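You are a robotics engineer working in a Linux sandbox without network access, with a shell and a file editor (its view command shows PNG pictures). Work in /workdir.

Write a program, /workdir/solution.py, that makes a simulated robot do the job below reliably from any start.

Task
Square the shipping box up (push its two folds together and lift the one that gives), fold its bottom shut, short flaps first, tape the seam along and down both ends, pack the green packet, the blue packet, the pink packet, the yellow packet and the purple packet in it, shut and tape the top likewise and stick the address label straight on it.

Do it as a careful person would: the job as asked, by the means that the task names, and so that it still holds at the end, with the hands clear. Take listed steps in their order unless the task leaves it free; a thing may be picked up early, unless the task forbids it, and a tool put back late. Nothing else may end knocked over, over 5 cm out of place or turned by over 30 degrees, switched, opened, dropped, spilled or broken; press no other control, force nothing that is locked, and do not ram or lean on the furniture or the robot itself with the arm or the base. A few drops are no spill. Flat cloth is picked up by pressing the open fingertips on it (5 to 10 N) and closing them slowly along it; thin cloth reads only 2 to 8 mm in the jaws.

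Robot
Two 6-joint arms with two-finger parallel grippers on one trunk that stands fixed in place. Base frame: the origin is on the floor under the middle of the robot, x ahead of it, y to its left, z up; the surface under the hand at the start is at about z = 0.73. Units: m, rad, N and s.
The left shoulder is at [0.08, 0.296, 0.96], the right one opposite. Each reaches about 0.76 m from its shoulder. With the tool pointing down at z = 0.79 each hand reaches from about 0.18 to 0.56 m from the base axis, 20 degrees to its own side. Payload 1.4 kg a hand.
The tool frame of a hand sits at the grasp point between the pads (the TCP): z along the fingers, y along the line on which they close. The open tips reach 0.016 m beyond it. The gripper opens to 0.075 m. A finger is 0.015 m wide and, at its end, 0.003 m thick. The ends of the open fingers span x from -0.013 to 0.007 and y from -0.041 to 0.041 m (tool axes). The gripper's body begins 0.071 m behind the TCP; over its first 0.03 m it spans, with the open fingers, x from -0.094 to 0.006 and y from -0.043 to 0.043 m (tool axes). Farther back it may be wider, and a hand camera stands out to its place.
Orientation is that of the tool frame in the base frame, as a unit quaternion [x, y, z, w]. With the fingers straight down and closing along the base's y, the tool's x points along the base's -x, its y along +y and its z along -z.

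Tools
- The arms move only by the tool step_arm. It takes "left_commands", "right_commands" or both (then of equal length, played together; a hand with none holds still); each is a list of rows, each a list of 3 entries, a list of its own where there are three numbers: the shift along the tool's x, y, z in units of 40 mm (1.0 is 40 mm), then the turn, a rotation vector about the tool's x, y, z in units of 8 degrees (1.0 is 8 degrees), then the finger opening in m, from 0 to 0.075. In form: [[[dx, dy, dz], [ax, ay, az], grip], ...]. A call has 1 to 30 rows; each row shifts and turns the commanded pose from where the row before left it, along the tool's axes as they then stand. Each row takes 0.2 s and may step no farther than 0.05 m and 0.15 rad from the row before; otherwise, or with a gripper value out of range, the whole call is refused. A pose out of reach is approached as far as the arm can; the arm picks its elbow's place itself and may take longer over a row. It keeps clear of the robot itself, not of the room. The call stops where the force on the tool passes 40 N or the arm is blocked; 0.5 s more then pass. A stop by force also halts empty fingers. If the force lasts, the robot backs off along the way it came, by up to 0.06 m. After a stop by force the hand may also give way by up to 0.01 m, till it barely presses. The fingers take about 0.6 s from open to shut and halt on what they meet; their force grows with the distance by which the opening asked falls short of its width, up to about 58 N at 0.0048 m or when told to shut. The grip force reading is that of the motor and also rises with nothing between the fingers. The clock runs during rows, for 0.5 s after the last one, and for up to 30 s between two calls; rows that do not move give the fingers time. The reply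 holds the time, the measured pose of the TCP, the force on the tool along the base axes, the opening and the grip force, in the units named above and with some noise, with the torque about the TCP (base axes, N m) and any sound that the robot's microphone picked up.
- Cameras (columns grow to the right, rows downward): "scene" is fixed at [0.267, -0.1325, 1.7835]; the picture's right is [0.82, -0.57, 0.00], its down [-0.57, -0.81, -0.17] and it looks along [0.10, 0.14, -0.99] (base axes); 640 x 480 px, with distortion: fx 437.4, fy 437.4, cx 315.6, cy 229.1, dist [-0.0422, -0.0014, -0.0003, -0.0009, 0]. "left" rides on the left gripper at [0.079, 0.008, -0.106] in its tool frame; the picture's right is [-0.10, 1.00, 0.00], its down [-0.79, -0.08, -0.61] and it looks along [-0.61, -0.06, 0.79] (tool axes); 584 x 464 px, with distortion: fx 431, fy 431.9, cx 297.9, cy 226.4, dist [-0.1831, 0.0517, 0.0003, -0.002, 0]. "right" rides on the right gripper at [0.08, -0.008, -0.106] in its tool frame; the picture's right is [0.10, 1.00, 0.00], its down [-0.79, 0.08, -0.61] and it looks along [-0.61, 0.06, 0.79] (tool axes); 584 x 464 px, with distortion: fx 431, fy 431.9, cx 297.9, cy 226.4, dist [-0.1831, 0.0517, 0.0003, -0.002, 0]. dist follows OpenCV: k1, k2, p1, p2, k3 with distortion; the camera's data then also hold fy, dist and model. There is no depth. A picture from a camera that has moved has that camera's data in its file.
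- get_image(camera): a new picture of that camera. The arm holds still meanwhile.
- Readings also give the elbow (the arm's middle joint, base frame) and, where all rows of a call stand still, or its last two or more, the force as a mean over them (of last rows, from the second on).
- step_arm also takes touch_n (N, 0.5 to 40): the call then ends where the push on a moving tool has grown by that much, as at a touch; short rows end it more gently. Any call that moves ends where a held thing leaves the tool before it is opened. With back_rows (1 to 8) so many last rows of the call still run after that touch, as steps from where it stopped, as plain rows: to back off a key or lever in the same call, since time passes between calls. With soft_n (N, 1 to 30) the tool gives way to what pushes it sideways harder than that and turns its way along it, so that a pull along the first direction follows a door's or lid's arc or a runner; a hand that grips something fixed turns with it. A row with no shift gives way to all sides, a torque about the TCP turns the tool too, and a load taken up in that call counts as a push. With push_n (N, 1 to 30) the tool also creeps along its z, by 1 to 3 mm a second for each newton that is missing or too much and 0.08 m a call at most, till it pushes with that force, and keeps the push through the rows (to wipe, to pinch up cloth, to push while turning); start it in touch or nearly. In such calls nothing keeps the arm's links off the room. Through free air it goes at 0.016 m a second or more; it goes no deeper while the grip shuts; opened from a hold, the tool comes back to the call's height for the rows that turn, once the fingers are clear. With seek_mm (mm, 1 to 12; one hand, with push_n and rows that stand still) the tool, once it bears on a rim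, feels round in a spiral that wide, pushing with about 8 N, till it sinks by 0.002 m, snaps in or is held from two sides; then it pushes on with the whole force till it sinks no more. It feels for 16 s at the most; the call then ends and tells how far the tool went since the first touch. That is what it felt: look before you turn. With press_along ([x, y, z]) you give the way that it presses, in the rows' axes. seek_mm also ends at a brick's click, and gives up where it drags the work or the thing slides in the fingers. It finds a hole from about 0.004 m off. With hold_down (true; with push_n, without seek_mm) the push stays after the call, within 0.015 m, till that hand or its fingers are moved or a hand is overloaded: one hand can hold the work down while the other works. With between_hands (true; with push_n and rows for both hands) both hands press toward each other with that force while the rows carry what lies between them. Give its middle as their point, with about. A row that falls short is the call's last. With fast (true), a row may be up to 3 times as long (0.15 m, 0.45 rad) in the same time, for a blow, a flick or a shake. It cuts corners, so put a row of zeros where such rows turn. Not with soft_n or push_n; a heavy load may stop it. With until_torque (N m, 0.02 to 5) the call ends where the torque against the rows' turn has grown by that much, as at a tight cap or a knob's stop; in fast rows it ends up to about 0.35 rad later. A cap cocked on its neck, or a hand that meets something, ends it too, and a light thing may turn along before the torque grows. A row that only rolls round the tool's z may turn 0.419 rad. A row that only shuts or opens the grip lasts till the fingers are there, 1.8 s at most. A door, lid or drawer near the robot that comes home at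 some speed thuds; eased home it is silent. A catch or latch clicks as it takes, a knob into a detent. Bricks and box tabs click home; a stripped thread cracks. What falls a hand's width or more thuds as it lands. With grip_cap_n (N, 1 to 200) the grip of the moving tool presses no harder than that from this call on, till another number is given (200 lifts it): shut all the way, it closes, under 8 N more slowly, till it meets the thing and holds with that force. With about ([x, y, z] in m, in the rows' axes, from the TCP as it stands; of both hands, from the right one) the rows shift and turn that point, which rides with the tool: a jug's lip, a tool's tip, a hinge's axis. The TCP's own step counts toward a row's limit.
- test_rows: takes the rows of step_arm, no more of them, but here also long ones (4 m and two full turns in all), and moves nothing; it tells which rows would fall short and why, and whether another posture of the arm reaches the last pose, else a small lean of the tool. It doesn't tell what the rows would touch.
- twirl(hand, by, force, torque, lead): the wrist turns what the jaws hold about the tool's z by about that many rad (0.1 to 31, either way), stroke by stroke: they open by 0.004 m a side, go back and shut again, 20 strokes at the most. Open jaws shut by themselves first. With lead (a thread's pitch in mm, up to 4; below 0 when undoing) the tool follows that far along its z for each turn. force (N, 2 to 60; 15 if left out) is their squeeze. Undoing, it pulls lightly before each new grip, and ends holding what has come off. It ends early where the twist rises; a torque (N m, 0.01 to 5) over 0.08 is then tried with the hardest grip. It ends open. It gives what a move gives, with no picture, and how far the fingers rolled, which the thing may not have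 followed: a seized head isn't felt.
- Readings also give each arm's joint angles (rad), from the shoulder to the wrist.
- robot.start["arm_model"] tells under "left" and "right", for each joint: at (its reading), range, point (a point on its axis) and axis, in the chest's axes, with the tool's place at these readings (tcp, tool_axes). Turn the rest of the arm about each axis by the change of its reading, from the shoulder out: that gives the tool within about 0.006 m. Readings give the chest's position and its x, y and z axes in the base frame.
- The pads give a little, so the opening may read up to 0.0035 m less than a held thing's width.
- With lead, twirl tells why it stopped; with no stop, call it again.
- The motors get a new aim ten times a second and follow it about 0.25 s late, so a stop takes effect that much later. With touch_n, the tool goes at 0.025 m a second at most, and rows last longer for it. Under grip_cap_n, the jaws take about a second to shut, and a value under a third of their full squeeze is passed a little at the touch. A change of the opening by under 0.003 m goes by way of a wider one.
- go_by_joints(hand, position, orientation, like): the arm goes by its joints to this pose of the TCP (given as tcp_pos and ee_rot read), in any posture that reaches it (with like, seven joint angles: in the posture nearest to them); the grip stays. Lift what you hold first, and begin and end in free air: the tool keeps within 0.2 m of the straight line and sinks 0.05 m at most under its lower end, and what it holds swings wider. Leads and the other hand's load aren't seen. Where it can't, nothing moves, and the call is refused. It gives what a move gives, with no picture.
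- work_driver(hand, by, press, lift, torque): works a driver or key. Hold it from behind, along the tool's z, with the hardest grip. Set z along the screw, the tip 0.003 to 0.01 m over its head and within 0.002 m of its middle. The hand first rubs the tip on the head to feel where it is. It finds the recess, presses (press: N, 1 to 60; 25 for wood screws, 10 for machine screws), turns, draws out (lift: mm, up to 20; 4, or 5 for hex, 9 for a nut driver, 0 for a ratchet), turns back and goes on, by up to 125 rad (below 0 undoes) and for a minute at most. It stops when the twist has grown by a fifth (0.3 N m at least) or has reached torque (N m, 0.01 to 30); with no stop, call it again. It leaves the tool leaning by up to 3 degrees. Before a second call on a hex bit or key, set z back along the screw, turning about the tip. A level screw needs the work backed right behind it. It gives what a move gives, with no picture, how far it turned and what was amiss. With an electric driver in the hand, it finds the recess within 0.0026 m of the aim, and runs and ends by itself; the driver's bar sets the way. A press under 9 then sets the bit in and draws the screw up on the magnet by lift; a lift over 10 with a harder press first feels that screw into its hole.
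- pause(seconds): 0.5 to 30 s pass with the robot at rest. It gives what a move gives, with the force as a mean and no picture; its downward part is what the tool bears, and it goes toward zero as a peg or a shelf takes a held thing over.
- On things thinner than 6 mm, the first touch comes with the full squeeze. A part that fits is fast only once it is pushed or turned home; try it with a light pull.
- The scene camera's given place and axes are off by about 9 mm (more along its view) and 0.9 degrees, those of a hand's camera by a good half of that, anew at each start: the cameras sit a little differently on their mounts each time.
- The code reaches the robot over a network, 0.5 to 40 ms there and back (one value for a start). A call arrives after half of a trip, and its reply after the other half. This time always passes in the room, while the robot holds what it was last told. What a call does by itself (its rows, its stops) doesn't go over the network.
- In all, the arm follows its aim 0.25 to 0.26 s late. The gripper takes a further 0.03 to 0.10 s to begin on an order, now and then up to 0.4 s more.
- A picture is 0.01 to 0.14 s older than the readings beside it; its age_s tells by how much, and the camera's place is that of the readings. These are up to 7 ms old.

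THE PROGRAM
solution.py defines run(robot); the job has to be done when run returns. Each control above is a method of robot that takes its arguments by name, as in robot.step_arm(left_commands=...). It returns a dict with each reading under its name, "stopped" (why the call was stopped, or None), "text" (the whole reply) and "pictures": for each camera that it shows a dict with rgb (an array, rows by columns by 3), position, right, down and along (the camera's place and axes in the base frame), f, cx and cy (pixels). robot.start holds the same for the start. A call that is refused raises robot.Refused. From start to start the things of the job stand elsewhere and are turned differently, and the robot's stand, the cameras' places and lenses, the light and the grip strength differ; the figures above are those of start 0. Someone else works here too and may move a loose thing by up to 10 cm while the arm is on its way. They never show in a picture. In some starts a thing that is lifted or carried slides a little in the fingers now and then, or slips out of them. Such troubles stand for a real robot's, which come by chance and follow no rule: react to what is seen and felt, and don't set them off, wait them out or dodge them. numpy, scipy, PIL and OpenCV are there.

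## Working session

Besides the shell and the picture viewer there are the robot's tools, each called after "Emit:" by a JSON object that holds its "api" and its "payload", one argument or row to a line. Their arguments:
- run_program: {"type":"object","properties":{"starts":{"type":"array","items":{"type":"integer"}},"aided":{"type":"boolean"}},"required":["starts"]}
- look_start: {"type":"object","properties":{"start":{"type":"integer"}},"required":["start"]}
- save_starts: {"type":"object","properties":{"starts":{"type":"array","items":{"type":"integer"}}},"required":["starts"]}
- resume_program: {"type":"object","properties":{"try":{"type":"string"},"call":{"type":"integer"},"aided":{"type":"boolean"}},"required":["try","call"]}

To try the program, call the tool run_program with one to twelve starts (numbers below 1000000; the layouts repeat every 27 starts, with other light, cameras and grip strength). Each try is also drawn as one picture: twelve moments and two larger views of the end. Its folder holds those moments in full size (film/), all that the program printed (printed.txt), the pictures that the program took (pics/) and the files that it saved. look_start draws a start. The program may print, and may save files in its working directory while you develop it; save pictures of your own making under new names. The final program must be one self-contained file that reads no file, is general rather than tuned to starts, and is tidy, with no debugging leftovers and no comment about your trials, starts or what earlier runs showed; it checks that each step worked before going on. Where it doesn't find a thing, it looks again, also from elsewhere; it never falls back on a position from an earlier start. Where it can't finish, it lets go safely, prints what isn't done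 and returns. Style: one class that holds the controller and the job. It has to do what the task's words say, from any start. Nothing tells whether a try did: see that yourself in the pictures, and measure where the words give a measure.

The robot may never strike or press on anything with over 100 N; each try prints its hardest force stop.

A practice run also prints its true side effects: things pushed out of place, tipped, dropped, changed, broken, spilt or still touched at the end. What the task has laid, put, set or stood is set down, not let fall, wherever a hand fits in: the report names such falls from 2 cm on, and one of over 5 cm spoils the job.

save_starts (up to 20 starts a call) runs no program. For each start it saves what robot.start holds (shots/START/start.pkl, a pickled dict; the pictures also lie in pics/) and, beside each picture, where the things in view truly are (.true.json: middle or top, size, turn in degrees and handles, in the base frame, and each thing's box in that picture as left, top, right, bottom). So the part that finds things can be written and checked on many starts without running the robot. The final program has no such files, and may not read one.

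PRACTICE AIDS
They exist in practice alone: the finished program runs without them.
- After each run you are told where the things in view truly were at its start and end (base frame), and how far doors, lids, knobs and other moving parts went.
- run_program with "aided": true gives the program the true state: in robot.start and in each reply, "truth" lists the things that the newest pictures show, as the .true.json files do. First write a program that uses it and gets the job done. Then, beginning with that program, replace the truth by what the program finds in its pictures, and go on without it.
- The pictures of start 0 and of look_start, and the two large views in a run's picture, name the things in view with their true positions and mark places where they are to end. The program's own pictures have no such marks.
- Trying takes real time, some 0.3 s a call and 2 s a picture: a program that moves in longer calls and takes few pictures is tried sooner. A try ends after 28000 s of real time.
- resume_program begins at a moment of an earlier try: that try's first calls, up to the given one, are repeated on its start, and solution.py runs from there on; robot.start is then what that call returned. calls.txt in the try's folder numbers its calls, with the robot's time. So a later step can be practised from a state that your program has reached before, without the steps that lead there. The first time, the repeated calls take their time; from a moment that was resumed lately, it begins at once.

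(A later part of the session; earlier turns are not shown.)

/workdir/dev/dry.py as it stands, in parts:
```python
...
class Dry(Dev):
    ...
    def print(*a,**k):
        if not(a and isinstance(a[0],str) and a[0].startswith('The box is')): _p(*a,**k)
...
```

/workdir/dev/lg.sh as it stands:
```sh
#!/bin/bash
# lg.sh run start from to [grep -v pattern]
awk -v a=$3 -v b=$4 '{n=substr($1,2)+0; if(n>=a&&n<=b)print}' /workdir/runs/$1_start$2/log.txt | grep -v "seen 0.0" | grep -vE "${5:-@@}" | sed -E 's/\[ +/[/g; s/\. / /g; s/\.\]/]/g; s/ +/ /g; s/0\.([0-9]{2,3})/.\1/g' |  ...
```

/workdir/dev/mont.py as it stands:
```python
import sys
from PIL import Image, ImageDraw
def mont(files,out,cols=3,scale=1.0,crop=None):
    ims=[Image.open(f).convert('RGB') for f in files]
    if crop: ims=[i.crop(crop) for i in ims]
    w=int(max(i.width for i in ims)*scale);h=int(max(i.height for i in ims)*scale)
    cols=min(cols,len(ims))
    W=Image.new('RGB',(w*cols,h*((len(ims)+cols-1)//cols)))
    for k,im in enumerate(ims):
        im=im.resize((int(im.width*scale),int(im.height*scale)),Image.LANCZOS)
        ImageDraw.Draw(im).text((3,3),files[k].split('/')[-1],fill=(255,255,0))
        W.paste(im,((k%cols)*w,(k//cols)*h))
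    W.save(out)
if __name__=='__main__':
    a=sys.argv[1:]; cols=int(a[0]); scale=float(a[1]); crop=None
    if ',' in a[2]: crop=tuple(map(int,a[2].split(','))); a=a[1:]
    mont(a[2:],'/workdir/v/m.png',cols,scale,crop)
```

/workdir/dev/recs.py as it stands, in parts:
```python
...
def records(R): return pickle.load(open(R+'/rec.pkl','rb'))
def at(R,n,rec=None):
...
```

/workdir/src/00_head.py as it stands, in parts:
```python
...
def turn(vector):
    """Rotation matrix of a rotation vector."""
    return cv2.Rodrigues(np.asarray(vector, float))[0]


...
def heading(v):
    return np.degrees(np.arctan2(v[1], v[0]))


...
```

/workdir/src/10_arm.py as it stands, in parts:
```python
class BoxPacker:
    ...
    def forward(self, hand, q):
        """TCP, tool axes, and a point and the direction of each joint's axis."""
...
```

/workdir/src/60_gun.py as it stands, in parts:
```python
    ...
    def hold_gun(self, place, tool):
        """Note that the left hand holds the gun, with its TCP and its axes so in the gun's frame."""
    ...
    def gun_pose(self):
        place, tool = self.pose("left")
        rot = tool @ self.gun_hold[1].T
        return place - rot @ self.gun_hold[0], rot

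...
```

```bash
cd /workdir && cat > /tmp/a.py <<'E'
exec(open('/workdir/dev/recs.py').read())
for s,a,b in((22,118,131),(14,133,141),(17,45,53)):
    for r in records('/workdir/runs/054_start%d'%s):
        if a<=r['n']<=b:
            for t in r['reply'].get('truth') or []:
                if 'gun' in t['name']: print(s,r['n'],t['centre'],t['yaw'],t['tilt'],r['reply'].get('heard'))
print(t.keys())
E
python3 /tmp/a.py; ls runs/054_start14/v01[3-5]* runs/054_start9/v01[3-7]*; python3 dev/mont.py 2 1 runs/054_start14/v0141_scene.png runs/054_start9/v0145_scene.png
```

```text
22 118 [0.468, 0.62, 0.759] -30.0 0 None
22 119 [0.468, 0.62, 0.759] -30.0 0 None
22 120 [0.467, 0.617, 0.759] -29.0 0 None
22 121 [0.47, 0.62, 0.79] -31.0 12 None
22 122 [0.27, 0.016, 1.239] -144.0 87 None
22 123 [0.22, -0.057, 1.005] -49.0 102 None
22 124 [0.227, -0.051, 1.009] -48.0 102 None
22 125 [0.243, -0.041, 1.071] -35.0 102 None
22 126 [0.285, -0.012, 1.073] -61.0 102 None
22 127 [0.286, -0.014, 1.077] -60.0 103 None
22 128 [0.271, 0.008, 1.096] -58.0 102 None
22 129 [0.27, 0.008, 1.098] -58.0 102 None
22 130 [0.271, 0.008, 1.099] -58.0 102 None
22 131 [0.579, 0.435, 0.96] -61.0 43 None
14 133 [0.52, 0.185, 1.019] -147.0 91 snap
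14 134 [0.534, 0.192, 1.09] -148.0 91 None
14 135 [0.534, 0.192, 1.09] -148.0 91 None
17 45 [0.6, 0.428, 0.759] -1.0 0 None
17 46 [0.6, 0.428, 0.759] -1.0 0 None
17 47 [0.6, 0.427, 0.805] -1.0 1 None
17 48 [0.499, 0.611, 0.804] -30.0 7 None
17 49 [0.503, 0.611, 0.773] -31.0 5 None
17 50 [0.51, 0.61, 0.768] -31.0 3 None
17 51 [0.508, 0.609, 0.762] -30.0 1 None
17 52 [0.508, 0.609, 0.759] -31.0 0 None
17 53 [0.508, 0.609, 0.759] -31.0 0 None
dict_keys(['name', 'centre', 'size', 'yaw', 'tilt', 'foot_top_z'])
runs/054_start14/v0143_scene.png
runs/054_start14/v0146_scene.png
runs/054_start14/v0156_scene.png
runs/054_start14/v0159_scene.png
runs/054_start9/v0147_scene.png
runs/054_start9/v0150_scene.png
runs/054_start9/v0156_scene.png
runs/054_start9/v0157_left.pngTraceback (most recent call last):
  File "/workdir/dev/mont.py", line 17, in <module>
    mont(a[2:],'/workdir/v/m.png',cols,scale,crop)
    ~~~~^^^^^^^^^^^^^^^^^^^^^^^^^^^^^^^^^^^^^^^^^^
  File "/workdir/dev/mont.py", line 4, in mont
    ims=[Image.open(f).convert('RGB') for f in files]
         ~~~~~~~~~~^^^
    fp = builtins.open(filename, "rb")
FileNotFoundError: [Errno 2] No such file or directory: 'runs/054_start14/v0141_scene.png'
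```

```bash
cd /workdir && python3 dev/mont.py 2 1 runs/054_start14/v0143_scene.png runs/054_start9/v0147_scene.png; grep -E "gun" runs/054_start14/log.txt | sed -n '/^#14[0-9]/p;/^#19[0-9]/p' | cut -c1-150 | head
```

```text
#143     see gun 1 0.01 no merit -0.53 seen 0.53 off [-36.  15.   0.] 
#143     see gun 1 0.5 SURE merit 2.33 seen 1.00 off [130. -14.   0.] 
#194 STEP 3 putting the gun back t=528 cpu=147
#195 APPROACH take_gun gun left -8.91 [0.]
#195 SETBACK there is no room to get at the gun approach < approach < take_gun < return_gun
#199 APPROACH take_gun gun left -8.89 [0.]
#199 SETBACK there is no room to get at the gun approach < approach < take_gun < return_gun
```

View /workdir/v/m.png

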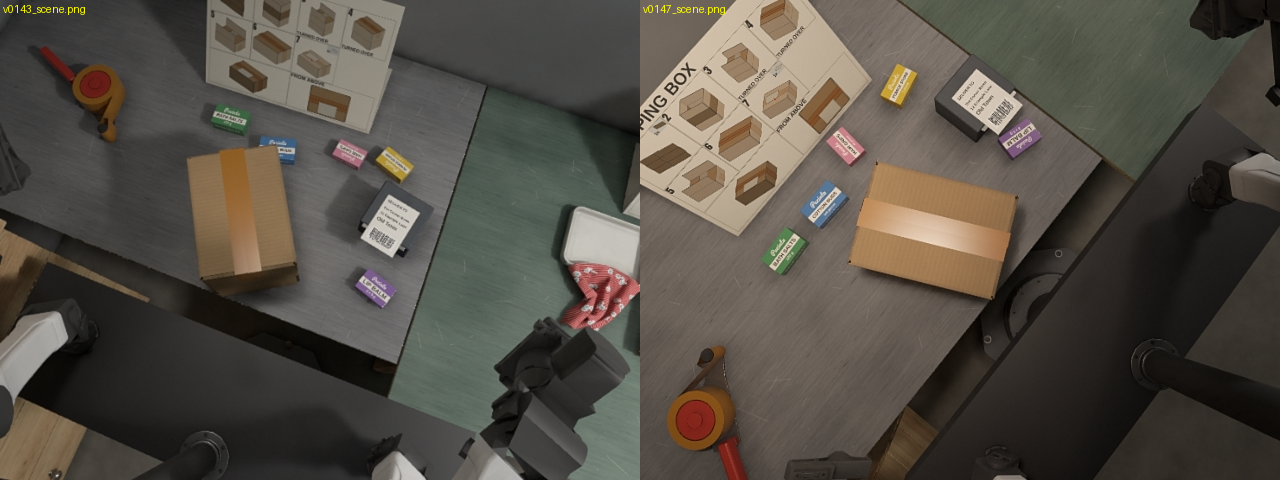

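```bash
cd /workdir && cat > /tmp/a.py <<'E'
exec(open('/workdir/dev/recs.py').read())
for s in (0,9,14,17,22):
    R='/workdir/runs/054_start%d'%s; rec=records(R); d=at(R,50,rec); o=[]
    for r in rec:
        if r['n']>40 and r['snap']['holding']['left']=='gun' and 'left_tcp_pos' in r['reply']:
            t=[t for t in r['reply'].get('truth') or [] if 'gun' in t['name']]
            d.state=r['reply']; d.hold_gun(*r['snap']['gun_hold']); c,G=d.gun_pose()
            if t: o.append('%d:%.0f'%(r['n'],t[0]['tilt']-np.degrees(np.arccos(G[2,2]))))
            else: o.append('%d:-'%r['n'])
    print(s,' '.join(o))
rec=records('/workdir/runs/054_start14'); r=rec[135]; print(r['n'],len(r['kw']['left_commands']),r['reply']['text'][-400:]); d=at('/workdir/runs/054_start14',143,rec); print(d.things['gun'][0],heading(d.things['gun'][1][:,0]))
d=at('/workdir/runs/054_start14',135,rec); p,Rm=d.forward('left',d.aim['left'])[:2]
for i,row in enumerate(r['kw']['left_commands']):
    p=p+Rm@np.array(row[0])*0.04; Rm=Rm@turn(np.radians(row[1])*8); G=Rm@d.gun_hold[1].T
    if i>16 or i%4==0: print(i+1,p,G[:,0],G[:,2])
E
python3 /tmp/a.py
```

```text
0 55:0 56:1 57:1 58:-0 90:0 91:0 92:-0 93:-0
9 55:0 56:0 57:1 58:-0 122:-0 123:0 124:0 125:-0 126:0 127:0 128:0 129:-0 130:-0 131:1 132:-0 133:-0 134:0 135:0 136:-0 137:-0 138:-0 160:1 161:-0 162:-0 163:0 164:0 165:0 166:1 167:1 168:-0 169:-0 170:-0 171:0 172:-0 173:-0 174:1 175:1 176:-0
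14 47:-0 48:-1 49:-1 50:-1 122:1 123:0 124:0 125:1 126:1 127:1 128:1 129:1 130:-0 131:1 132:-0 133:0 134:0 135:0 136:-
17 47:0 48:7 49:4 50:0 131:1 132:0 133:0 134:-0
22 47:1 48:-0 49:-0 50:-0 121:11 122:1 123:13 124:12 125:12 126:13 127:13 128:12 129:12 130:12 131:6 132:11 133:0 134:-3 152:-0 153:1 154:0 155:1 156:1 157:1 158:1 159:1 160:0 161:1 162:1 163:1 164:1 165:0 166:0 167:0 168:0 169:0
136 27 r_force: 38.4
right_joint angles: [0.51, 0.593, 0.0, 1.377, 0.627, 0.597, -0.88]
right_elbow: [0.2039, -0.219, 1.181]
left joints allow a turn about the tool's z of: [3.84, -0.175]
chest position: [-0.0001, -0.0, 0.9599]
chest axes: [[1.0, 0.0, 0.0], [0.0, 1.0, 0.0], [0.0, 0.0, 1.0]]
heard: thud
stopped in row 27 (left hand): the held thing left the tool; the commanded pose is now the measured one
[0.483 0.618 0.759] -29.48791897534037
1 [0.588 0.216 1.134] [-0.459 -0.279 -0.843] [-0.56   0.828  0.031]
5 [0.61  0.298 1.089] [-0.578 -0.536 -0.615] [-0.772  0.602  0.201]
9 [0.614 0.389 1.039] [-0.473 -0.809 -0.348] [-0.853  0.321  0.411]
13 [0.596 0.48  0.988] [-0.18  -0.974 -0.137] [-0.786  0.059  0.615]
17 [0.567 0.529 0.946] [ 0.079 -0.997  0.013] [-0.649 -0.041  0.76 ]
18 [0.555 0.541 0.932] [ 0.167 -0.984  0.056] [-0.592 -0.055  0.804]
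19 [0.543 0.553 0.917] [ 0.259 -0.962  0.091] [-0.532 -0.063  0.845]
20 [0.529 0.564 0.903] [ 0.35  -0.929  0.117] [-0.468 -0.066  0.881]
21 [0.515 0.575 0.89 ] [ 0.441 -0.888  0.131] [-0.403 -0.065  0.913]
22 [0.5   0.586 0.877] [ 0.528 -0.838  0.136] [-0.337 -0.06   0.94 ]
23 [0.484 0.596 0.865] [ 0.612 -0.78   0.13 ] [-0.269 -0.05   0.962]
24 [0.468 0.605 0.852] [ 0.689 -0.716  0.115] [-0.199 -0.035  0.979]
25 [0.45  0.613 0.84 ] [ 0.759 -0.645  0.089] [-0.129 -0.015  0.992]
26 [0.431 0.621 0.829] [ 0.82  -0.569  0.054] [-0.059  0.01   0.998]
27 [0.412 0.628 0.818] [ 0.872 -0.49   0.009] [0.012 0.04  0.999]
```

```bash
cd /workdir
cat /tmp/dry0.txt /tmp/dry1.txt | sort -n | cut -c1-220 | tail -12; grep -v "^#[0-9]*   " /tmp/dry/log10.txt | tail -8; cat dev/plot.py | head -30
```

```text
10 step 3 251s cpu 81 low:  #90 SETBACK no free way for the left arm find_way < travel < approach < approach < roll_box < turn_over
11 step 13 646s cpu 136 low: 
12 step 13 627s cpu 112 low: 
13 step 13 619s cpu 121 low: take_label=0.28
14 step 13 637s cpu 129 low: 
15 step 13 626s cpu 130 low: 
16 step 13 616s cpu 145 low: grasp=0.59
17 step 13 647s cpu 152 low: 
18 step 13 622s cpu 114 low: 
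19 step 13 639s cpu 132 low: 
20 step 13 636s cpu 114 low: 
21 step 13 643s cpu 125 low: 
#51 APPROACH fold_long box right 0.84 [ 0.08 53.91 46.81 61.64 23.49] left 0.77 [131.45 -40.    62.8   60.   -15.    -2.11  13.45  11.03]
#57 APPROACH take_gun gun left 1.50 
#80 STEP 3 turning the box over t=214 cpu=60
#82 SPOT roll_box 1.00 [  0.39   0.16 107.  ] room 1.48 {'left': 1.0, 'right': 1.0} 0.8s
#82 APPROACH roll_box box left 1.00 [-110.     -2.84   17.93] right 1.00 [-17.57  29.31  25.96]
#89 SPOT roll_box 1.00 [  0.383   0.105 115.071] room 1.04 {'right': 1.0, 'left': 1.0} 1.2s
#89 APPROACH roll_box box right 1.00 [ 41.3  -20.71  20.17] left 1.00 [158.83  26.76  20.71]
#90 SETBACK no free way for the left arm find_way < travel < approach < approach < roll_box < turn_over
exec(open('/workdir/dev/core.py').read())
S=400
def px(p): return (int((0.62-p[1])*S*16),int((0.85-p[0])*S*16))
def rect(im,c,yaw,sz,col,fill=False):
    R=about(Z,yaw)[:2,:2]; P=[np.array(c[:2])+R@[a*sz[0]/2,b*sz[1]/2] for a,b in((1,1),(1,-1),(-1,-1),(-1,1))]
    P=np.array([px(p) for p in P])
    cv2.fillPoly(im,[P],col,cv2.LINE_AA,4) if fill else cv2.polylines(im,[P],True,col,1,cv2.LINE_AA,4)
def layout(i):
    T=truth(i); im=np.full((300,420,3),255,'u1')
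    rect(im,(0.05,0),0,(0.23,0.82),(190,190,190),True)
    b=T['shipping box']; F=about(Z,b['yaw']+90); c=np.array(b['centre'])
    rect(im,c+F@[0,-0.085,0],b['yaw']+90,(0.273,0.41),(200,140,60))
    cv2.line(im,px(c+F@[-0.165,0.5,0]),px(c+F@[-0.165,-0.45,0]),(0,0,0),1,cv2.LINE_AA,4)
    for k,col in (('green',(0,160,0)),('blue',(0,0,255)),('pink',(255,120,160)),('yellow',(220,200,0)),('purple',(140,0,200))):
        t=T.get(k+' packet')
        if t: rect(im,t['centre'],t['yaw'],t['size'],col,True)
    l=T.get('address label')
    if l:
        R=about(Z,l['yaw']+90); rect(im,np.array(l['centre'])+R@[0.026,0,0],l['yaw']+90,(0.12,0.118),(60,60,60)); rect(im,l['centre'],l['yaw'],l['size'],(0,0,0))
    g=T.get('red tape gun')
    if g: rect(im,g['centre'],g['yaw'],g['size'],(255,0,0))
    for s in (1,-1): cv2.circle(im,px((0.08,s*0.296)),int(0.46*S*16),(0,200,200),1,cv2.LINE_AA,4)
    cv2.putText(im,'%d x%.3f y%.3f %d'%(i,c[0],c[1],b['yaw']+90),(2,12),0,0.45,(0,0,0))
    return im
if __name__=='__main__':
    I=[layout(i) for i in range(27)]+[np.full((300,420,3),255,'u1')]
    imwrite('v/a.png',cv2.resize(np.vstack([np.hstack(I[k:k+4]) for k in range(0,28,4)]),None,fx=0.8,fy=0.8,interpolation=cv2.INTER_AREA))
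```

```bash
cd /workdir; wc -l src/*; cat /tmp/dry0.txt /tmp/dry1.txt | cut -c1-200; ps aux | grep dry | head
```

```text
   179 src/00_head.py
   112 src/10_arm.py
   129 src/20_move.py
   225 src/25_room.py
   190 src/30_calib.py
   144 src/35_see.py
    61 src/40_box.py
   142 src/42_find.py
   122 src/45_square.py
   128 src/50_turn.py
   112 src/55_flaps.py
   103 src/60_gun.py
    83 src/65_tape.py
   140 src/70_pack.py
    71 src/75_label.py
    54 src/80_job.py
  1995 total
 0 step 13 616s cpu 118 low: 
 2 step 13 641s cpu 160 low: 
 4 step 13 647s cpu 124 low: 
 6 step 13 611s cpu 109 low: 
 8 step 13 615s cpu 126 low: 
10 step 3 251s cpu 81 low:  #90 SETBACK no free way for the left arm find_way < travel < approach < approach < roll_box < turn_over
12 step 13 627s cpu 112 low: 
14 step 13 637s cpu 129 low: 
16 step 13 616s cpu 145 low: grasp=0.59
18 step 13 622s cpu 114 low: 
20 step 13 636s cpu 114 low: 
22 step 13 629s cpu 131 low: 
 1 step 13 626s cpu 127 low: 
 3 step 13 622s cpu 154 low: 
 5 step 13 634s cpu 144 low: 
 7 step 1 0s cpu 3 low:  #0 SETBACK there is no place for the gun stow_gun < lay_out < square < stand_on_top
 9 step 13 643s cpu 109 low: 
11 step 13 646s cpu 136 low: 
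13 step 13 619s cpu 121 low: take_label=0.28
15 step 13 626s cpu 130 low: 
17 step 13 647s cpu 152 low: 
19 step 13 639s cpu 132 low: 
21 step 13 643s cpu 125 low: 
23 step 13 629s cpu 130 low: 
agent     4326  0.0  0.0   4320  2616 ?        S    14:06   0:00 grep dry
```

```bash
cd /workdir; cat src/00_head* src/10_arm* src/20_move*
```

```text
"""Square up, tape, pack, close and label a shipping box with two soft six-joint arms."""
from collections import namedtuple
from contextlib import contextmanager, suppress
from functools import lru_cache, partial

import cv2
import numpy as np
from scipy.spatial.distance import cdist
from scipy.spatial.transform import Rotation

HANDS = ("left", "right")
SIDE = {"left": 1.0, "right": -1.0}
OTHER = {"left": "right", "right": "left"}
JOINTS = [0, 1, 3, 4, 5, 6]
X, Y, Z = np.eye(3)
CORNERS = np.array([(u, v, w) for u in (-1, 1) for v in (-1, 1) for w in (-1, 1)], float)
OPEN = 0.075
TABLE = 0.73
ARM_ROOT, SHOULDER = np.array([0.06, 0.3, 0.0]), 0.02  # the left arm's upright axis from the chest; the shoulder from it
LINKS = np.array([[0.0, 0.0, 0.264], [-0.06, 0.0, 0.245], [0.0, 0.0, 0.074]])  # of an arm that points straight up
WRIST_TO_TCP = np.array([0.044, 0.0, 0.1662])
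FINGER = np.array([(0.012, -0.0045, 0.02), (0.012, 0.0105, 0.02), (-0.02, -0.0045, 0.02), (0.012, 0.0245, -0.06),
                   (-0.07, -0.0045, -0.07), (0.012, -0.0045, -0.07), (-0.07, 0.0525, -0.07)])  # a hull round a shut finger
STIFFNESS = np.array([80.0, 80.0, 80.0, 10.0, 10.0, 10.0])  # N m per rad
MOST_STRAIN = 0.5  # rad by which the aim may be turned beyond the hand
MOST_LAG = 0.08  # how far the aim may stay beyond the hand before the arm counts as blocked
FRICTION = np.array([0.005, 0.012, 0.0125, 0.009, 0.008, 0.007])  # rad by which a joint trails its aim

# Postures (joint readings, the same for both arms): out of the way, and a tour that shows every joint's offset.
PARK = np.array([-0.45, -0.5, 1.9, 1.1, 1.57, 0.0])
TOUR = np.array([[0.0, -0.5, 1.9, 1.2, 1.5, -1.7], [0.7, -0.1, 2.4, 0.1, 2.2, -1.7], [0.9, 0.7, 1.2, 1.1, 2.3, -1.8],
                 [0.7, 0.7, 1.1, 0.9, 1.4, -1.3], [-0.1, 0.7, 1.4, 1.2, 0.8, -0.1], [0.4, 0.0, 2.3, 0.0, 0.8, 1.8],
                 [-0.1, 0.5, 1.4, 1.4, 0.8, 1.8], [0.9, 0.5, 1.1, 1.3, 1.8, 1.6], [0.3, 0.0, 1.7, 1.3, 1.5, 0.3]])

# A waypoint: the TCP, the tool's axes, the opening (None keeps it) and the force (and torque) to push with.
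Way = namedtuple("Way", "place rot opening push", defaults=(None, (0.0, 0.0, 0.0)))

# The outcome of a search: how roomy the best route is, the route, its joint readings and its parameters.
Choice = namedtuple("Choice", "score route path values")

# The outcome of a look: whether the thing was recognised, how well, what share of it is in sight, and its pose.
Sighting = namedtuple("Sighting", "sure merit seen pose")

# The box. Its axes run along the seam, from the front wall to the back wall, and from the bottom to the top.
# Walls are in the order left, right, front, back; flaps[0] are the bottom's angles (0 open, 90 shut), flaps[1] the top's.
Box = namedtuple("Box", "centre rot skew flaps")
LENGTH, WIDTH, CARD, FLAP = 0.24, 0.17, 0.0035, 0.086
END = LENGTH / 2 + CARD
SHORT, LONG = (0, 1), (2, 3)
HALF_HEIGHT = np.array([0.047, 0.047, 0.0505, 0.0505])
REACH = (0.066, 0.066, 0.071, 0.071)  # how far from its crease a flap is pushed
OVERFOLD = 144  # the angle at which the short flaps are held, so that they spring back to shut
SPREAD = 0.055  # the opening with which one hand holds both long flaps
CREASE = ([0, 16, 60, 100, 150], [0, 1.9, 2.1, 1.7, 1.1])  # a flap's angle, and its moment in N m per m of crease
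SQUEEZE = 7.0  # with which both hands hold the box to roll it
ROLLING, LIFTS = np.r_[0, 0, np.linspace(0, 1, 7), 1, 1], np.r_[0, 0, [0.03] * 7, 0, 0]  # the stages of a roll
FLOOR = TABLE + 2 * CARD

PACKETS = {"green": (0.08, 0.05, 0.032), "blue": (0.082, 0.052, 0.03), "pink": (0.068, 0.044, 0.024),
           "yellow": (0.075, 0.046, 0.028), "purple": (0.074, 0.05, 0.024)}
# The short flaps stay shut only if they are bent far down inside, so the packets lie in two layers across the box's middle.
# A slot is a place along the seam, across it and above the floor, and a turn from the seam.
SLOTS = {"green": (0.0, 0.008, 0.0, 0), "blue": (0.0, -0.055, 0.0, 0), "pink": (0.0, 0.002, 0.0, 0),
         "yellow": (0.0, 0.041, 0.032, 90), "purple": (0.0, -0.041, 0.03, 90)}
BITE = 0.014  # how far below a packet's top the fingertips go

LABEL = np.array([0.114, 0.076])
PINCH = 0.015  # how much of the label's end the fingers take

# The tape gun lying on its side: x to its nose, z up, from the middle of its outline.
ROLLER, ROLLER_RADIUS = np.array([0.139, -0.051, 0.0]), 0.012
ROLL, ROLL_RADIUS = np.array([0.035, 0.008, 0.0]), 0.054
HANDLE = np.array([-0.055, -0.0175, -0.019])  # where the fingertips go
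BACKWARD_LEAN = 8.0
TAILS = (0.055, 0.047)  # how far the bottom's tape and the top's go down the end walls
WALL_PRESS, TOP_PRESS = 4.7, 6.0  # enough to stick the tape, too little to twist the gun in the jaws
LAST_TILT, CUT_TILT = -52.0, -28.0  # on the far wall the blade stands clear at the first and bites at the second
GUN_MASS, GUN_BALANCE, GUN_HEIGHT = 0.47, np.array([-0.01, -0.005, 0.0]), 0.029

# The palest colours that count fully, as the logarithms of red and of blue over green, against the table's grey.
HUES = {"green": (-0.24, -0.19), "blue": (-0.15, 0.13), "pink": (0.16, 0.057), "yellow": (0.05, -0.36), "purple": (0.06, 0.11),
        "box": (0.11, -0.19), "gun": (0.5, -0.075)}
CELL = 0.003  # of a plan: a picture as it falls on a level plane, rows along x and columns along y
PLAN_X, PLAN_Y = np.arange(0.05, 0.95, CELL), np.arange(-0.45, 0.85, CELL)

# Solid things are blocks: a centre, axes and half sizes. A loose thing has them in its own frame, whose origin
# is so high, and is known by the outline of its coloured parts.
UPRIGHT = np.eye(3)
FIXED = [(np.array([0.5, 0.0, TABLE - 0.5]), UPRIGHT, np.array([2.0, 2.0, 0.5])),
         (np.array([0.055, 0.0, 0.85]), UPRIGHT, np.array([0.115, 0.41, 0.04]))]
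HEIGHTS = {name: TABLE + size[2] / 2 for name, size in PACKETS.items()} | {"gun": TABLE + GUN_HEIGHT, "label": TABLE + 0.075}
SOLIDS = {name: [(np.zeros(3), UPRIGHT, np.array(size) / 2)] for name, size in PACKETS.items()} | {
    "label": [((0.026, 0.0, -0.0375), UPRIGHT, (0.059, 0.06, 0.0375)), ((-0.028, 0.0, 0.0), UPRIGHT, (0.029, 0.038, 0.001))],
    "gun": [((-0.093, -0.017, 0.0), UPRIGHT, (0.062, 0.012, 0.016)), (ROLL, UPRIGHT, (ROLL_RADIUS, ROLL_RADIUS, GUN_HEIGHT)),
            ((0.115, -0.03, 0.0), UPRIGHT, (0.038, 0.033, GUN_HEIGHT))]}
OUTLINES = SOLIDS | {
    "label": [(np.zeros(3), UPRIGHT, (*LABEL / 2, 0.0003))],
    "gun": [((-0.09, -0.0175, 0.0), UPRIGHT, (0.063, 0.009, 0.015))] + [
        (ROLL + Z * (GUN_HEIGHT - 0.002), Rotation.from_euler("z", yaw, degrees=True).as_matrix(), (0.0365, 0.0065, 0.001))
        for yaw in range(0, 180, 20)]}
BERTH = 0.016  # the room that moving parts want around them
TRIES = 5  # of each step of the job


class Setback(Exception):
    """A step can't be done as things stand."""


class OutOfReach(Setback):
    """The robot has ended a move short of its goal without touching anything."""


def unit(v):
    v = np.asarray(v, float)
    return v / np.sqrt(v @ v)


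def turn(vector):
    """Rotation matrix of a rotation vector."""
    return cv2.Rodrigues(np.asarray(vector, float))[0]


def spun(axis, angles):
    """Rotation matrices about the x, y or z axis (0, 1, 2)."""
    out, i, k = np.zeros(np.shape(angles) + (3, 3)), (axis + 1) % 3, (axis + 2) % 3
    cos, sin = np.cos(angles), np.sin(angles)
    out[..., axis, axis], out[..., i, i], out[..., k, k], out[..., k, i], out[..., i, k] = 1, cos, cos, sin, -sin
    return out


def about(axis, degrees):
    return turn(unit(axis) * np.radians(degrees))


def turn_of(matrix):
    """Rotation vector of a rotation matrix."""
    return Rotation.from_matrix(matrix).as_rotvec()


def axes(z, y):
    """Tool axes with the fingers along z, closing as nearly as possible along y."""
    z = unit(z)
    y = unit(y - z * np.dot(y, z))
    return np.array([cross(y, z), y, z]).T


def leaning(forward, leftward, spin=0.0):
    """Tool axes with the fingers down, leaning toward +x and +y and spun about the vertical by so many degrees."""
    return axes([np.tan(np.radians(forward)), np.tan(np.radians(leftward)), -1], about(Z, spin) @ Y)


def heading(v):
    return np.degrees(np.arctan2(v[1], v[0]))


def touch(point, rot, opening=None, push=(0.0, 0.0, 0.0)):
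    """The waypoint that brings the fingertips to a point."""
    return Way(point - rot[:, 2] * 0.015, rot, opening, np.array(push, float))


def skew(v):
    out = np.zeros(v.shape[:-1] + (3, 3))
    out[..., 2, 1], out[..., 0, 2], out[..., 1, 0] = v[..., 0], v[..., 1], v[..., 2]
    return out - np.swapaxes(out, -1, -2)


def cross(a, b):
    return a[..., [1, 2, 0]] * b[..., [2, 0, 1]] - a[..., [2, 0, 1]] * b[..., [1, 2, 0]]


def stack(blocks):
    return tuple(np.array(part) for part in zip(*blocks))


def placed(blocks, centre, rot):
    """Blocks that are given in a thing's own frame, in the base frame."""
    return [(centre + rot @ middle, rot @ own, np.array(half)) for middle, own, half in blocks]


class BoxPacker:
    """Controller and job. Poses are true poses in a frame level with the table; joints are as the motors read them."""

    def __init__(self, robot):
        self.robot = robot
        self.state = robot.start
        self.base = (np.array(self.state["chest axes"]).T, np.array(self.state["chest position"]))
        self.low, self.high = np.array(self.state["arm_model"]["left"]["range"])[JOINTS].T
        self.low[2] = 0.4  # short of the straight elbow
        self.offset = {hand: np.zeros(6) for hand in HANDS}
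        self.aim = {hand: self.joints(hand) for hand in HANDS}
        self.goal = dict(self.aim)
        self.lead = {hand: np.zeros(6) for hand in HANDS}
        self.push = {hand: np.zeros(6) for hand in HANDS}
        self.grip = dict.fromkeys(HANDS, OPEN)
        self.adrift = set()  # arms whose aim is known only roughly
        self.sounds = []
        self.holding = dict.fromkeys(HANDS)  # the name of what a hand carries, its mass and centre, and balls on it
        self.load = dict.fromkeys(HANDS)
        self.cargo = {hand: np.zeros((0, 5)) for hand in HANDS}
        self.way_back = self.gun_hold = self.gun_home = None
        self.fixed, self.edge = list(FIXED), None
        self.box, self.maybe = None, []  # the state in which the box is expected, and others in which it may be
        self.springy = False  # whether only a hand keeps the long flaps shut
        self.things, self.packed, self.lost = {}, {}, set()  # poses on the table and in the box, and names without one
        self.random = np.random.default_rng(0)
        self.roominess = np.zeros(20)  # at the waypoints of the routes last rated; the tightest is looked at first
        self.mount, self.lens, self.grey = {}, {}, {}
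        for name, picture in self.state["pictures"].items():
            place = np.array(picture["position"])
            rot = Rotation.from_matrix(np.column_stack([picture[k] for k in ("right", "down", "along")])).as_matrix()
            if name in HANDS:
                tcp, tool = self.forward(name, self.joints(name))[:2]
                place, rot = tool.T @ (place - tcp), tool.T @ rot
            self.mount[name] = (place, rot)
            self.lens[name] = (np.array([[picture["f"], 0, picture["cx"]], [0, picture["fy"], picture["cy"]], [0, 0, 1]]),
                               np.array(picture["dist"], float))

    # ---------------------------------------------------------------- kinematics (for one posture or a stack)

    def forward(self, hand, q):
        """TCP, tool axes, and a point and the direction of each joint's axis."""
        side, (chest, origin) = SIDE[hand], self.base
        plane = chest @ spun(2, -side * q[..., 0])
        links = plane[..., None, :, :] @ spun(1, np.cumsum(q[..., 1:4], -1))
        tool = links[..., 2, :, :] @ spun(0, side * (np.pi / 2 - q[..., 4])) @ spun(2, -side * q[..., 5])
        points, spins = np.zeros(q.shape + (3,)), np.empty(q.shape + (3,))
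        points[..., 0, :] = origin + chest @ (ARM_ROOT * [1, side, 1])
        points[..., 1, :] = plane[..., 0] * SHOULDER
        points[..., 2:5, :] = (links @ LINKS[:, :, None])[..., 0]
        points = np.cumsum(points, -2)
        spins[..., 0, :], spins[..., 1:4, :] = -side * chest[:, 2], plane[..., None, :, 1]
        spins[..., 4, :], spins[..., 5, :] = -side * links[..., 2, :, 0], -side * tool[..., 2]
        return points[..., 5, :] + tool @ WRIST_TO_TCP, tool, points, spins

    def sag(self, hand, q):
        """How far the links lie from the motors' readings under their own weight and the load."""
        tcp, rot, points, spins = self.forward(hand, q)
        mass, centre = self.load[hand] or (0.0, np.zeros(3))
        masses = np.array([0.0, 1.3, 0.9, 0.45, 0.35, 0.75 + mass])
        last = tcp + rot @ (0.75 * np.array([-0.035, 0, -0.095]) + mass * centre) / masses[5]
        centres = np.concatenate([(points[..., :5, :] + points[..., 1:, :]) / 2, last[..., None, :]], -2)
        beyond = np.triu(np.ones((6, 6))) * masses
        lever = beyond @ centres - beyond.sum(1)[:, None] * points
        torque = 9.81 * (spins[..., 1] * lever[..., 0] - spins[..., 0] * lever[..., 1]) * [0, 1, 1, 1, 1, 1]
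        return np.radians(torque * [0, 0.04, 0.04, 0.25, 0.25, 0.25] + 0.15 * np.tanh(torque / 0.05))

    def true_joints(self, hand, q):
        return q + self.offset[hand] + self.sag(hand, q)

    def pose_at(self, hand, q):
        return self.forward(hand, self.true_joints(hand, q))[:2]

    def joints(self, hand):
        return np.array(self.state[hand + "_joint angles"])[JOINTS]

    def pose(self, hand):
        """Where the hand truly is."""
        return self.pose_at(hand, self.joints(hand))

    def target(self, hand):
        """Where the hand was last sent."""
        return self.pose_at(hand, self.goal[hand])

    def inverse(self, hand, place, rot):
        """Elbow-up joint readings for a pose; they leave their range the more, the farther it is out of reach."""
        side, (chest, origin) = SIDE[hand], self.base
        wrist = (place - rot @ WRIST_TO_TCP - origin) @ chest - ARM_ROOT * [1, side, 1]
        yaw = np.arctan2(wrist[..., 1], wrist[..., 0])
        tool = spun(2, -yaw) @ chest.T @ rot
        pitch = np.arctan2(-tool[..., 2, 2], tool[..., 0, 2]) + np.pi / 2
        out = np.hypot(wrist[..., 0], wrist[..., 1]) - SHOULDER - LINKS[2, 2] * np.sin(pitch)
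        up = wrist[..., 2] - LINKS[2, 2] * np.cos(pitch)
        upper, fore = np.linalg.norm(LINKS[:2], axis=1)
        stretch = (out ** 2 + up ** 2 - upper ** 2 - fore ** 2) / (2 * upper * fore)
        bend = np.arccos(np.clip(stretch, -1, 1)) - np.maximum(stretch - 1, 0)
        shoulder = np.arctan2(out, up) - np.arctan2(fore * np.sin(bend), upper + fore * np.cos(bend))
        elbow = bend - np.arctan2(LINKS[1, 0], LINKS[1, 2])
        q = np.stack([-side * yaw, shoulder, elbow, pitch - shoulder - elbow, np.arccos(np.clip(-side * tool[..., 1, 2], -1, 1)),
                      -side * np.arctan2(tool[..., 1, 0], tool[..., 1, 1])], -1)
        return q - self.offset[hand] - self.sag(hand, q)

    def slack(self, q):
        """How far the joints are from the nearest end of their range."""
        return np.minimum(q - self.low, self.high - q).min()

    def posture(self, hand, place, rot):
        q = self.inverse(hand, place, rot)
        if self.slack(q) < 0.03:
            raise Setback("a pose is out of the %s arm's reach" % hand)
        return q

    # ---------------------------------------------------------------- motion

    def wrench_map(self, hand, q):
        """Joint torques per force and torque at the TCP, and the wrench that bears the hand's load."""
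        tcp, rot, points, spins = self.forward(hand, q + self.offset[hand])
        mass, centre = self.load[hand] or (0.0, np.zeros(3))
        weight = 9.81 * mass * Z
        return np.hstack([cross(spins, tcp - points), spins]), np.r_[weight, cross(rot @ centre, weight)]

    def effort(self, hand, arm=np.zeros(3)):
        """The force with which the hand pushes, so far from the TCP, from how far its joints trail their aim."""
        q = self.joints(hand)
        jac, load = self.wrench_map(hand, q)
        torque = STIFFNESS * (self.aim[hand] - q - 0.7 * self.lead[hand]) - jac @ load
        trust = 1 / (STIFFNESS * FRICTION)
        return np.linalg.lstsq((jac[:, :3] + jac[:, 3:] @ skew(arm)) * trust[:, None], torque * trust, rcond=None)[0]

    def bear_down(self, hand, way, force):
        """The waypoint with the fingertips pressing down with a force, or with as much of it as the arm can keep up."""
        jac = self.wrench_map(hand, self.inverse(hand, *way[:2]))[0][:, :3]
        push = -Z * min(force, MOST_LAG / np.linalg.norm(jac.T @ (jac[:, 2] / STIFFNESS)))
        return way._replace(push=np.r_[push, cross(way.rot[:, 2] * 0.015, push)])

    def send(self, tracks, **options):
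        """Play tracks (hand -> a row each of joints, opening and push)."""
        count = max(len(track) for track in tracks.values())
        for first in range(0, count, 30):
            commands = {}
            for hand, track in tracks.items():
                place, rot = self.forward(hand, self.aim[hand])[:2]
                rows = []
                for i in range(first, min(count, first + 30)):
                    q, self.grip[hand], self.push[hand] = track[min(i, len(track) - 1)]
                    self.lead[hand] = np.clip(self.lead[hand] + 4 * (q - self.goal[hand]), -FRICTION, FRICTION)
                    jac, load = self.wrench_map(hand, q)
                    strain = jac @ (self.push[hand] + load) / STIFFNESS
                    strain *= min(1.0, MOST_STRAIN / (np.linalg.norm(jac[:, 3:].T @ strain) + 1e-9))
                    aim = np.clip(q + self.lead[hand] + strain, self.low + 0.02, self.high - 0.02)
                    while True:
                        new_place, new_rot = self.forward(hand, aim)[:2]
                        shift, twist = rot.T @ (new_place - place), turn_of(rot.T @ new_rot)
                        if np.linalg.norm(shift) < 0.049 and np.linalg.norm(twist) < 0.148:
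                            break
                        aim = aim + 0.15 * (self.aim[hand] - aim)
                    self.goal[hand], self.aim[hand] = q, aim
                    rows.append([(shift / 0.04).tolist(), (np.degrees(twist) / 8).tolist(), float(self.grip[hand])])
                    place, rot = new_place, new_rot
                commands[hand + "_commands"] = rows
            self.state = self.robot.step_arm(**commands, **options)
            self.sounds += (self.state.get("heard") or "").replace(",", " ").split()
            if self.state["stopped"] or "out of reach" in self.state["text"]:
                for hand in tracks:
                    self.goal[hand], self.aim[hand] = self.joints(hand), self.joints(hand)
                    self.lead[hand], self.push[hand] = np.zeros(6), np.zeros(6)
                self.adrift |= set(tracks)
                raise Setback(self.state["stopped"]) if self.state["stopped"] else OutOfReach("a pose is out of reach")

    def resync(self):
        """After a stop the robot's aim is known only roughly. In free air, set it anew."""
        for hand in sorted(self.adrift):
            place, rot = self.forward(hand, self.aim[hand])[:2]
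            back = np.array(self.state["chest axes"]).T @ self.base[0].T
            place = self.state["chest position"] + back @ (place - self.base[1])
            try:
                self.state = self.robot.go_by_joints(hand=hand, position=place.tolist(),
                                                     orientation=Rotation.from_matrix(back @ rot).as_quat().tolist(),
                                                     like=self.state[hand + "_joint angles"])
                self.adrift.discard(hand)
            except self.robot.Refused:
                pass

    @staticmethod
    def rows_between(a, b, speed):
        """How many rows it takes from one pose to another."""
        return max(np.linalg.norm(b[0] - a[0]) / min(0.042, speed * 0.2),
                   np.linalg.norm(turn_of(a[1].T @ b[1])) / min(0.13, speed * 0.8 + 0.03))

    def swing(self, speed=0.2, **paths):
        """Go through joint readings, or lists of them, on straight lines in joint space."""
        self.resync()
        tracks = {}
        for hand, path in paths.items():
            here, rows = self.goal[hand], []
            for there in np.reshape(path, (-1, 6)):
                shares = np.linspace(0, 1, 13)
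                poses = [self.forward(hand, here + (there - here) * share) for share in shares]
                clock = np.cumsum([0] + [self.rows_between(a, b, speed) + 1e-6 for a, b in zip(poses, poses[1:])])
                rows += [here + (there - here) * np.interp(t, clock, shares) for t in np.linspace(0, clock[-1], int(clock[-1]) + 2)[1:]]
                rows.append(there)
                here = there
            tracks[hand] = [(q, self.grip[hand], np.zeros(6)) for q in rows[:-1]]
        self.send(tracks)

    def move(self, speed=0.1, wait=0, options=None, **routes):
        """Move one hand or both on straight lines through a waypoint or a list of them."""
        routes = {hand: route if isinstance(route, list) else [route] for hand, route in routes.items()}
        here = {hand: Way(*self.target(hand), self.grip[hand], self.push[hand]) for hand in routes}
        tracks = {hand: [] for hand in routes}
        for k in range(max(len(route) for route in routes.values())):
            there, count = {}, 1
            for hand, route in routes.items():
                way = Way(*route[min(k, len(route) - 1)])
                there[hand] = way._replace(opening=here[hand].opening if way.opening is None else way.opening,
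                                           push=np.r_[way.push, np.zeros(3)][:6])
                count = max(count, self.rows_between(here[hand], way, speed),
                            np.linalg.norm((there[hand].push - here[hand].push)[:3]) / (1 + 10 * speed))
            for hand in routes:
                a, b = here[hand], there[hand]
                twist = turn_of(a.rot.T @ b.rot)
                tracks[hand] += [(self.posture(hand, a.place + (b.place - a.place) * share, a.rot @ turn(twist * share)),
                                  b.opening, a.push + (b.push - a.push) * share)
                                 for share in np.linspace(0, 1, int(np.ceil(count)) + 1)[1:]]
            here = there
        self.send({hand: track + track[-1:] * wait for hand, track in tracks.items()}, **(options or {}))

    def fingers(self, wait=3, options=None, **openings):
        self.send({hand: [(self.goal[hand], opening, self.push[hand])] * wait for hand, opening in openings.items()},
                  **(options or {}))

    def move_both(self, speed, steps):
        self.move(speed, **{hand: [step[hand] for step in steps] for hand in HANDS})

    def tips(self, hand):
        place, rot = self.pose(hand)
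        return place + rot[:, 2] * 0.015

    def let_go(self, hand):
        """Note that a hand carries nothing any more."""
        self.holding[hand], self.load[hand], self.cargo[hand] = None, None, np.zeros((0, 5))
```

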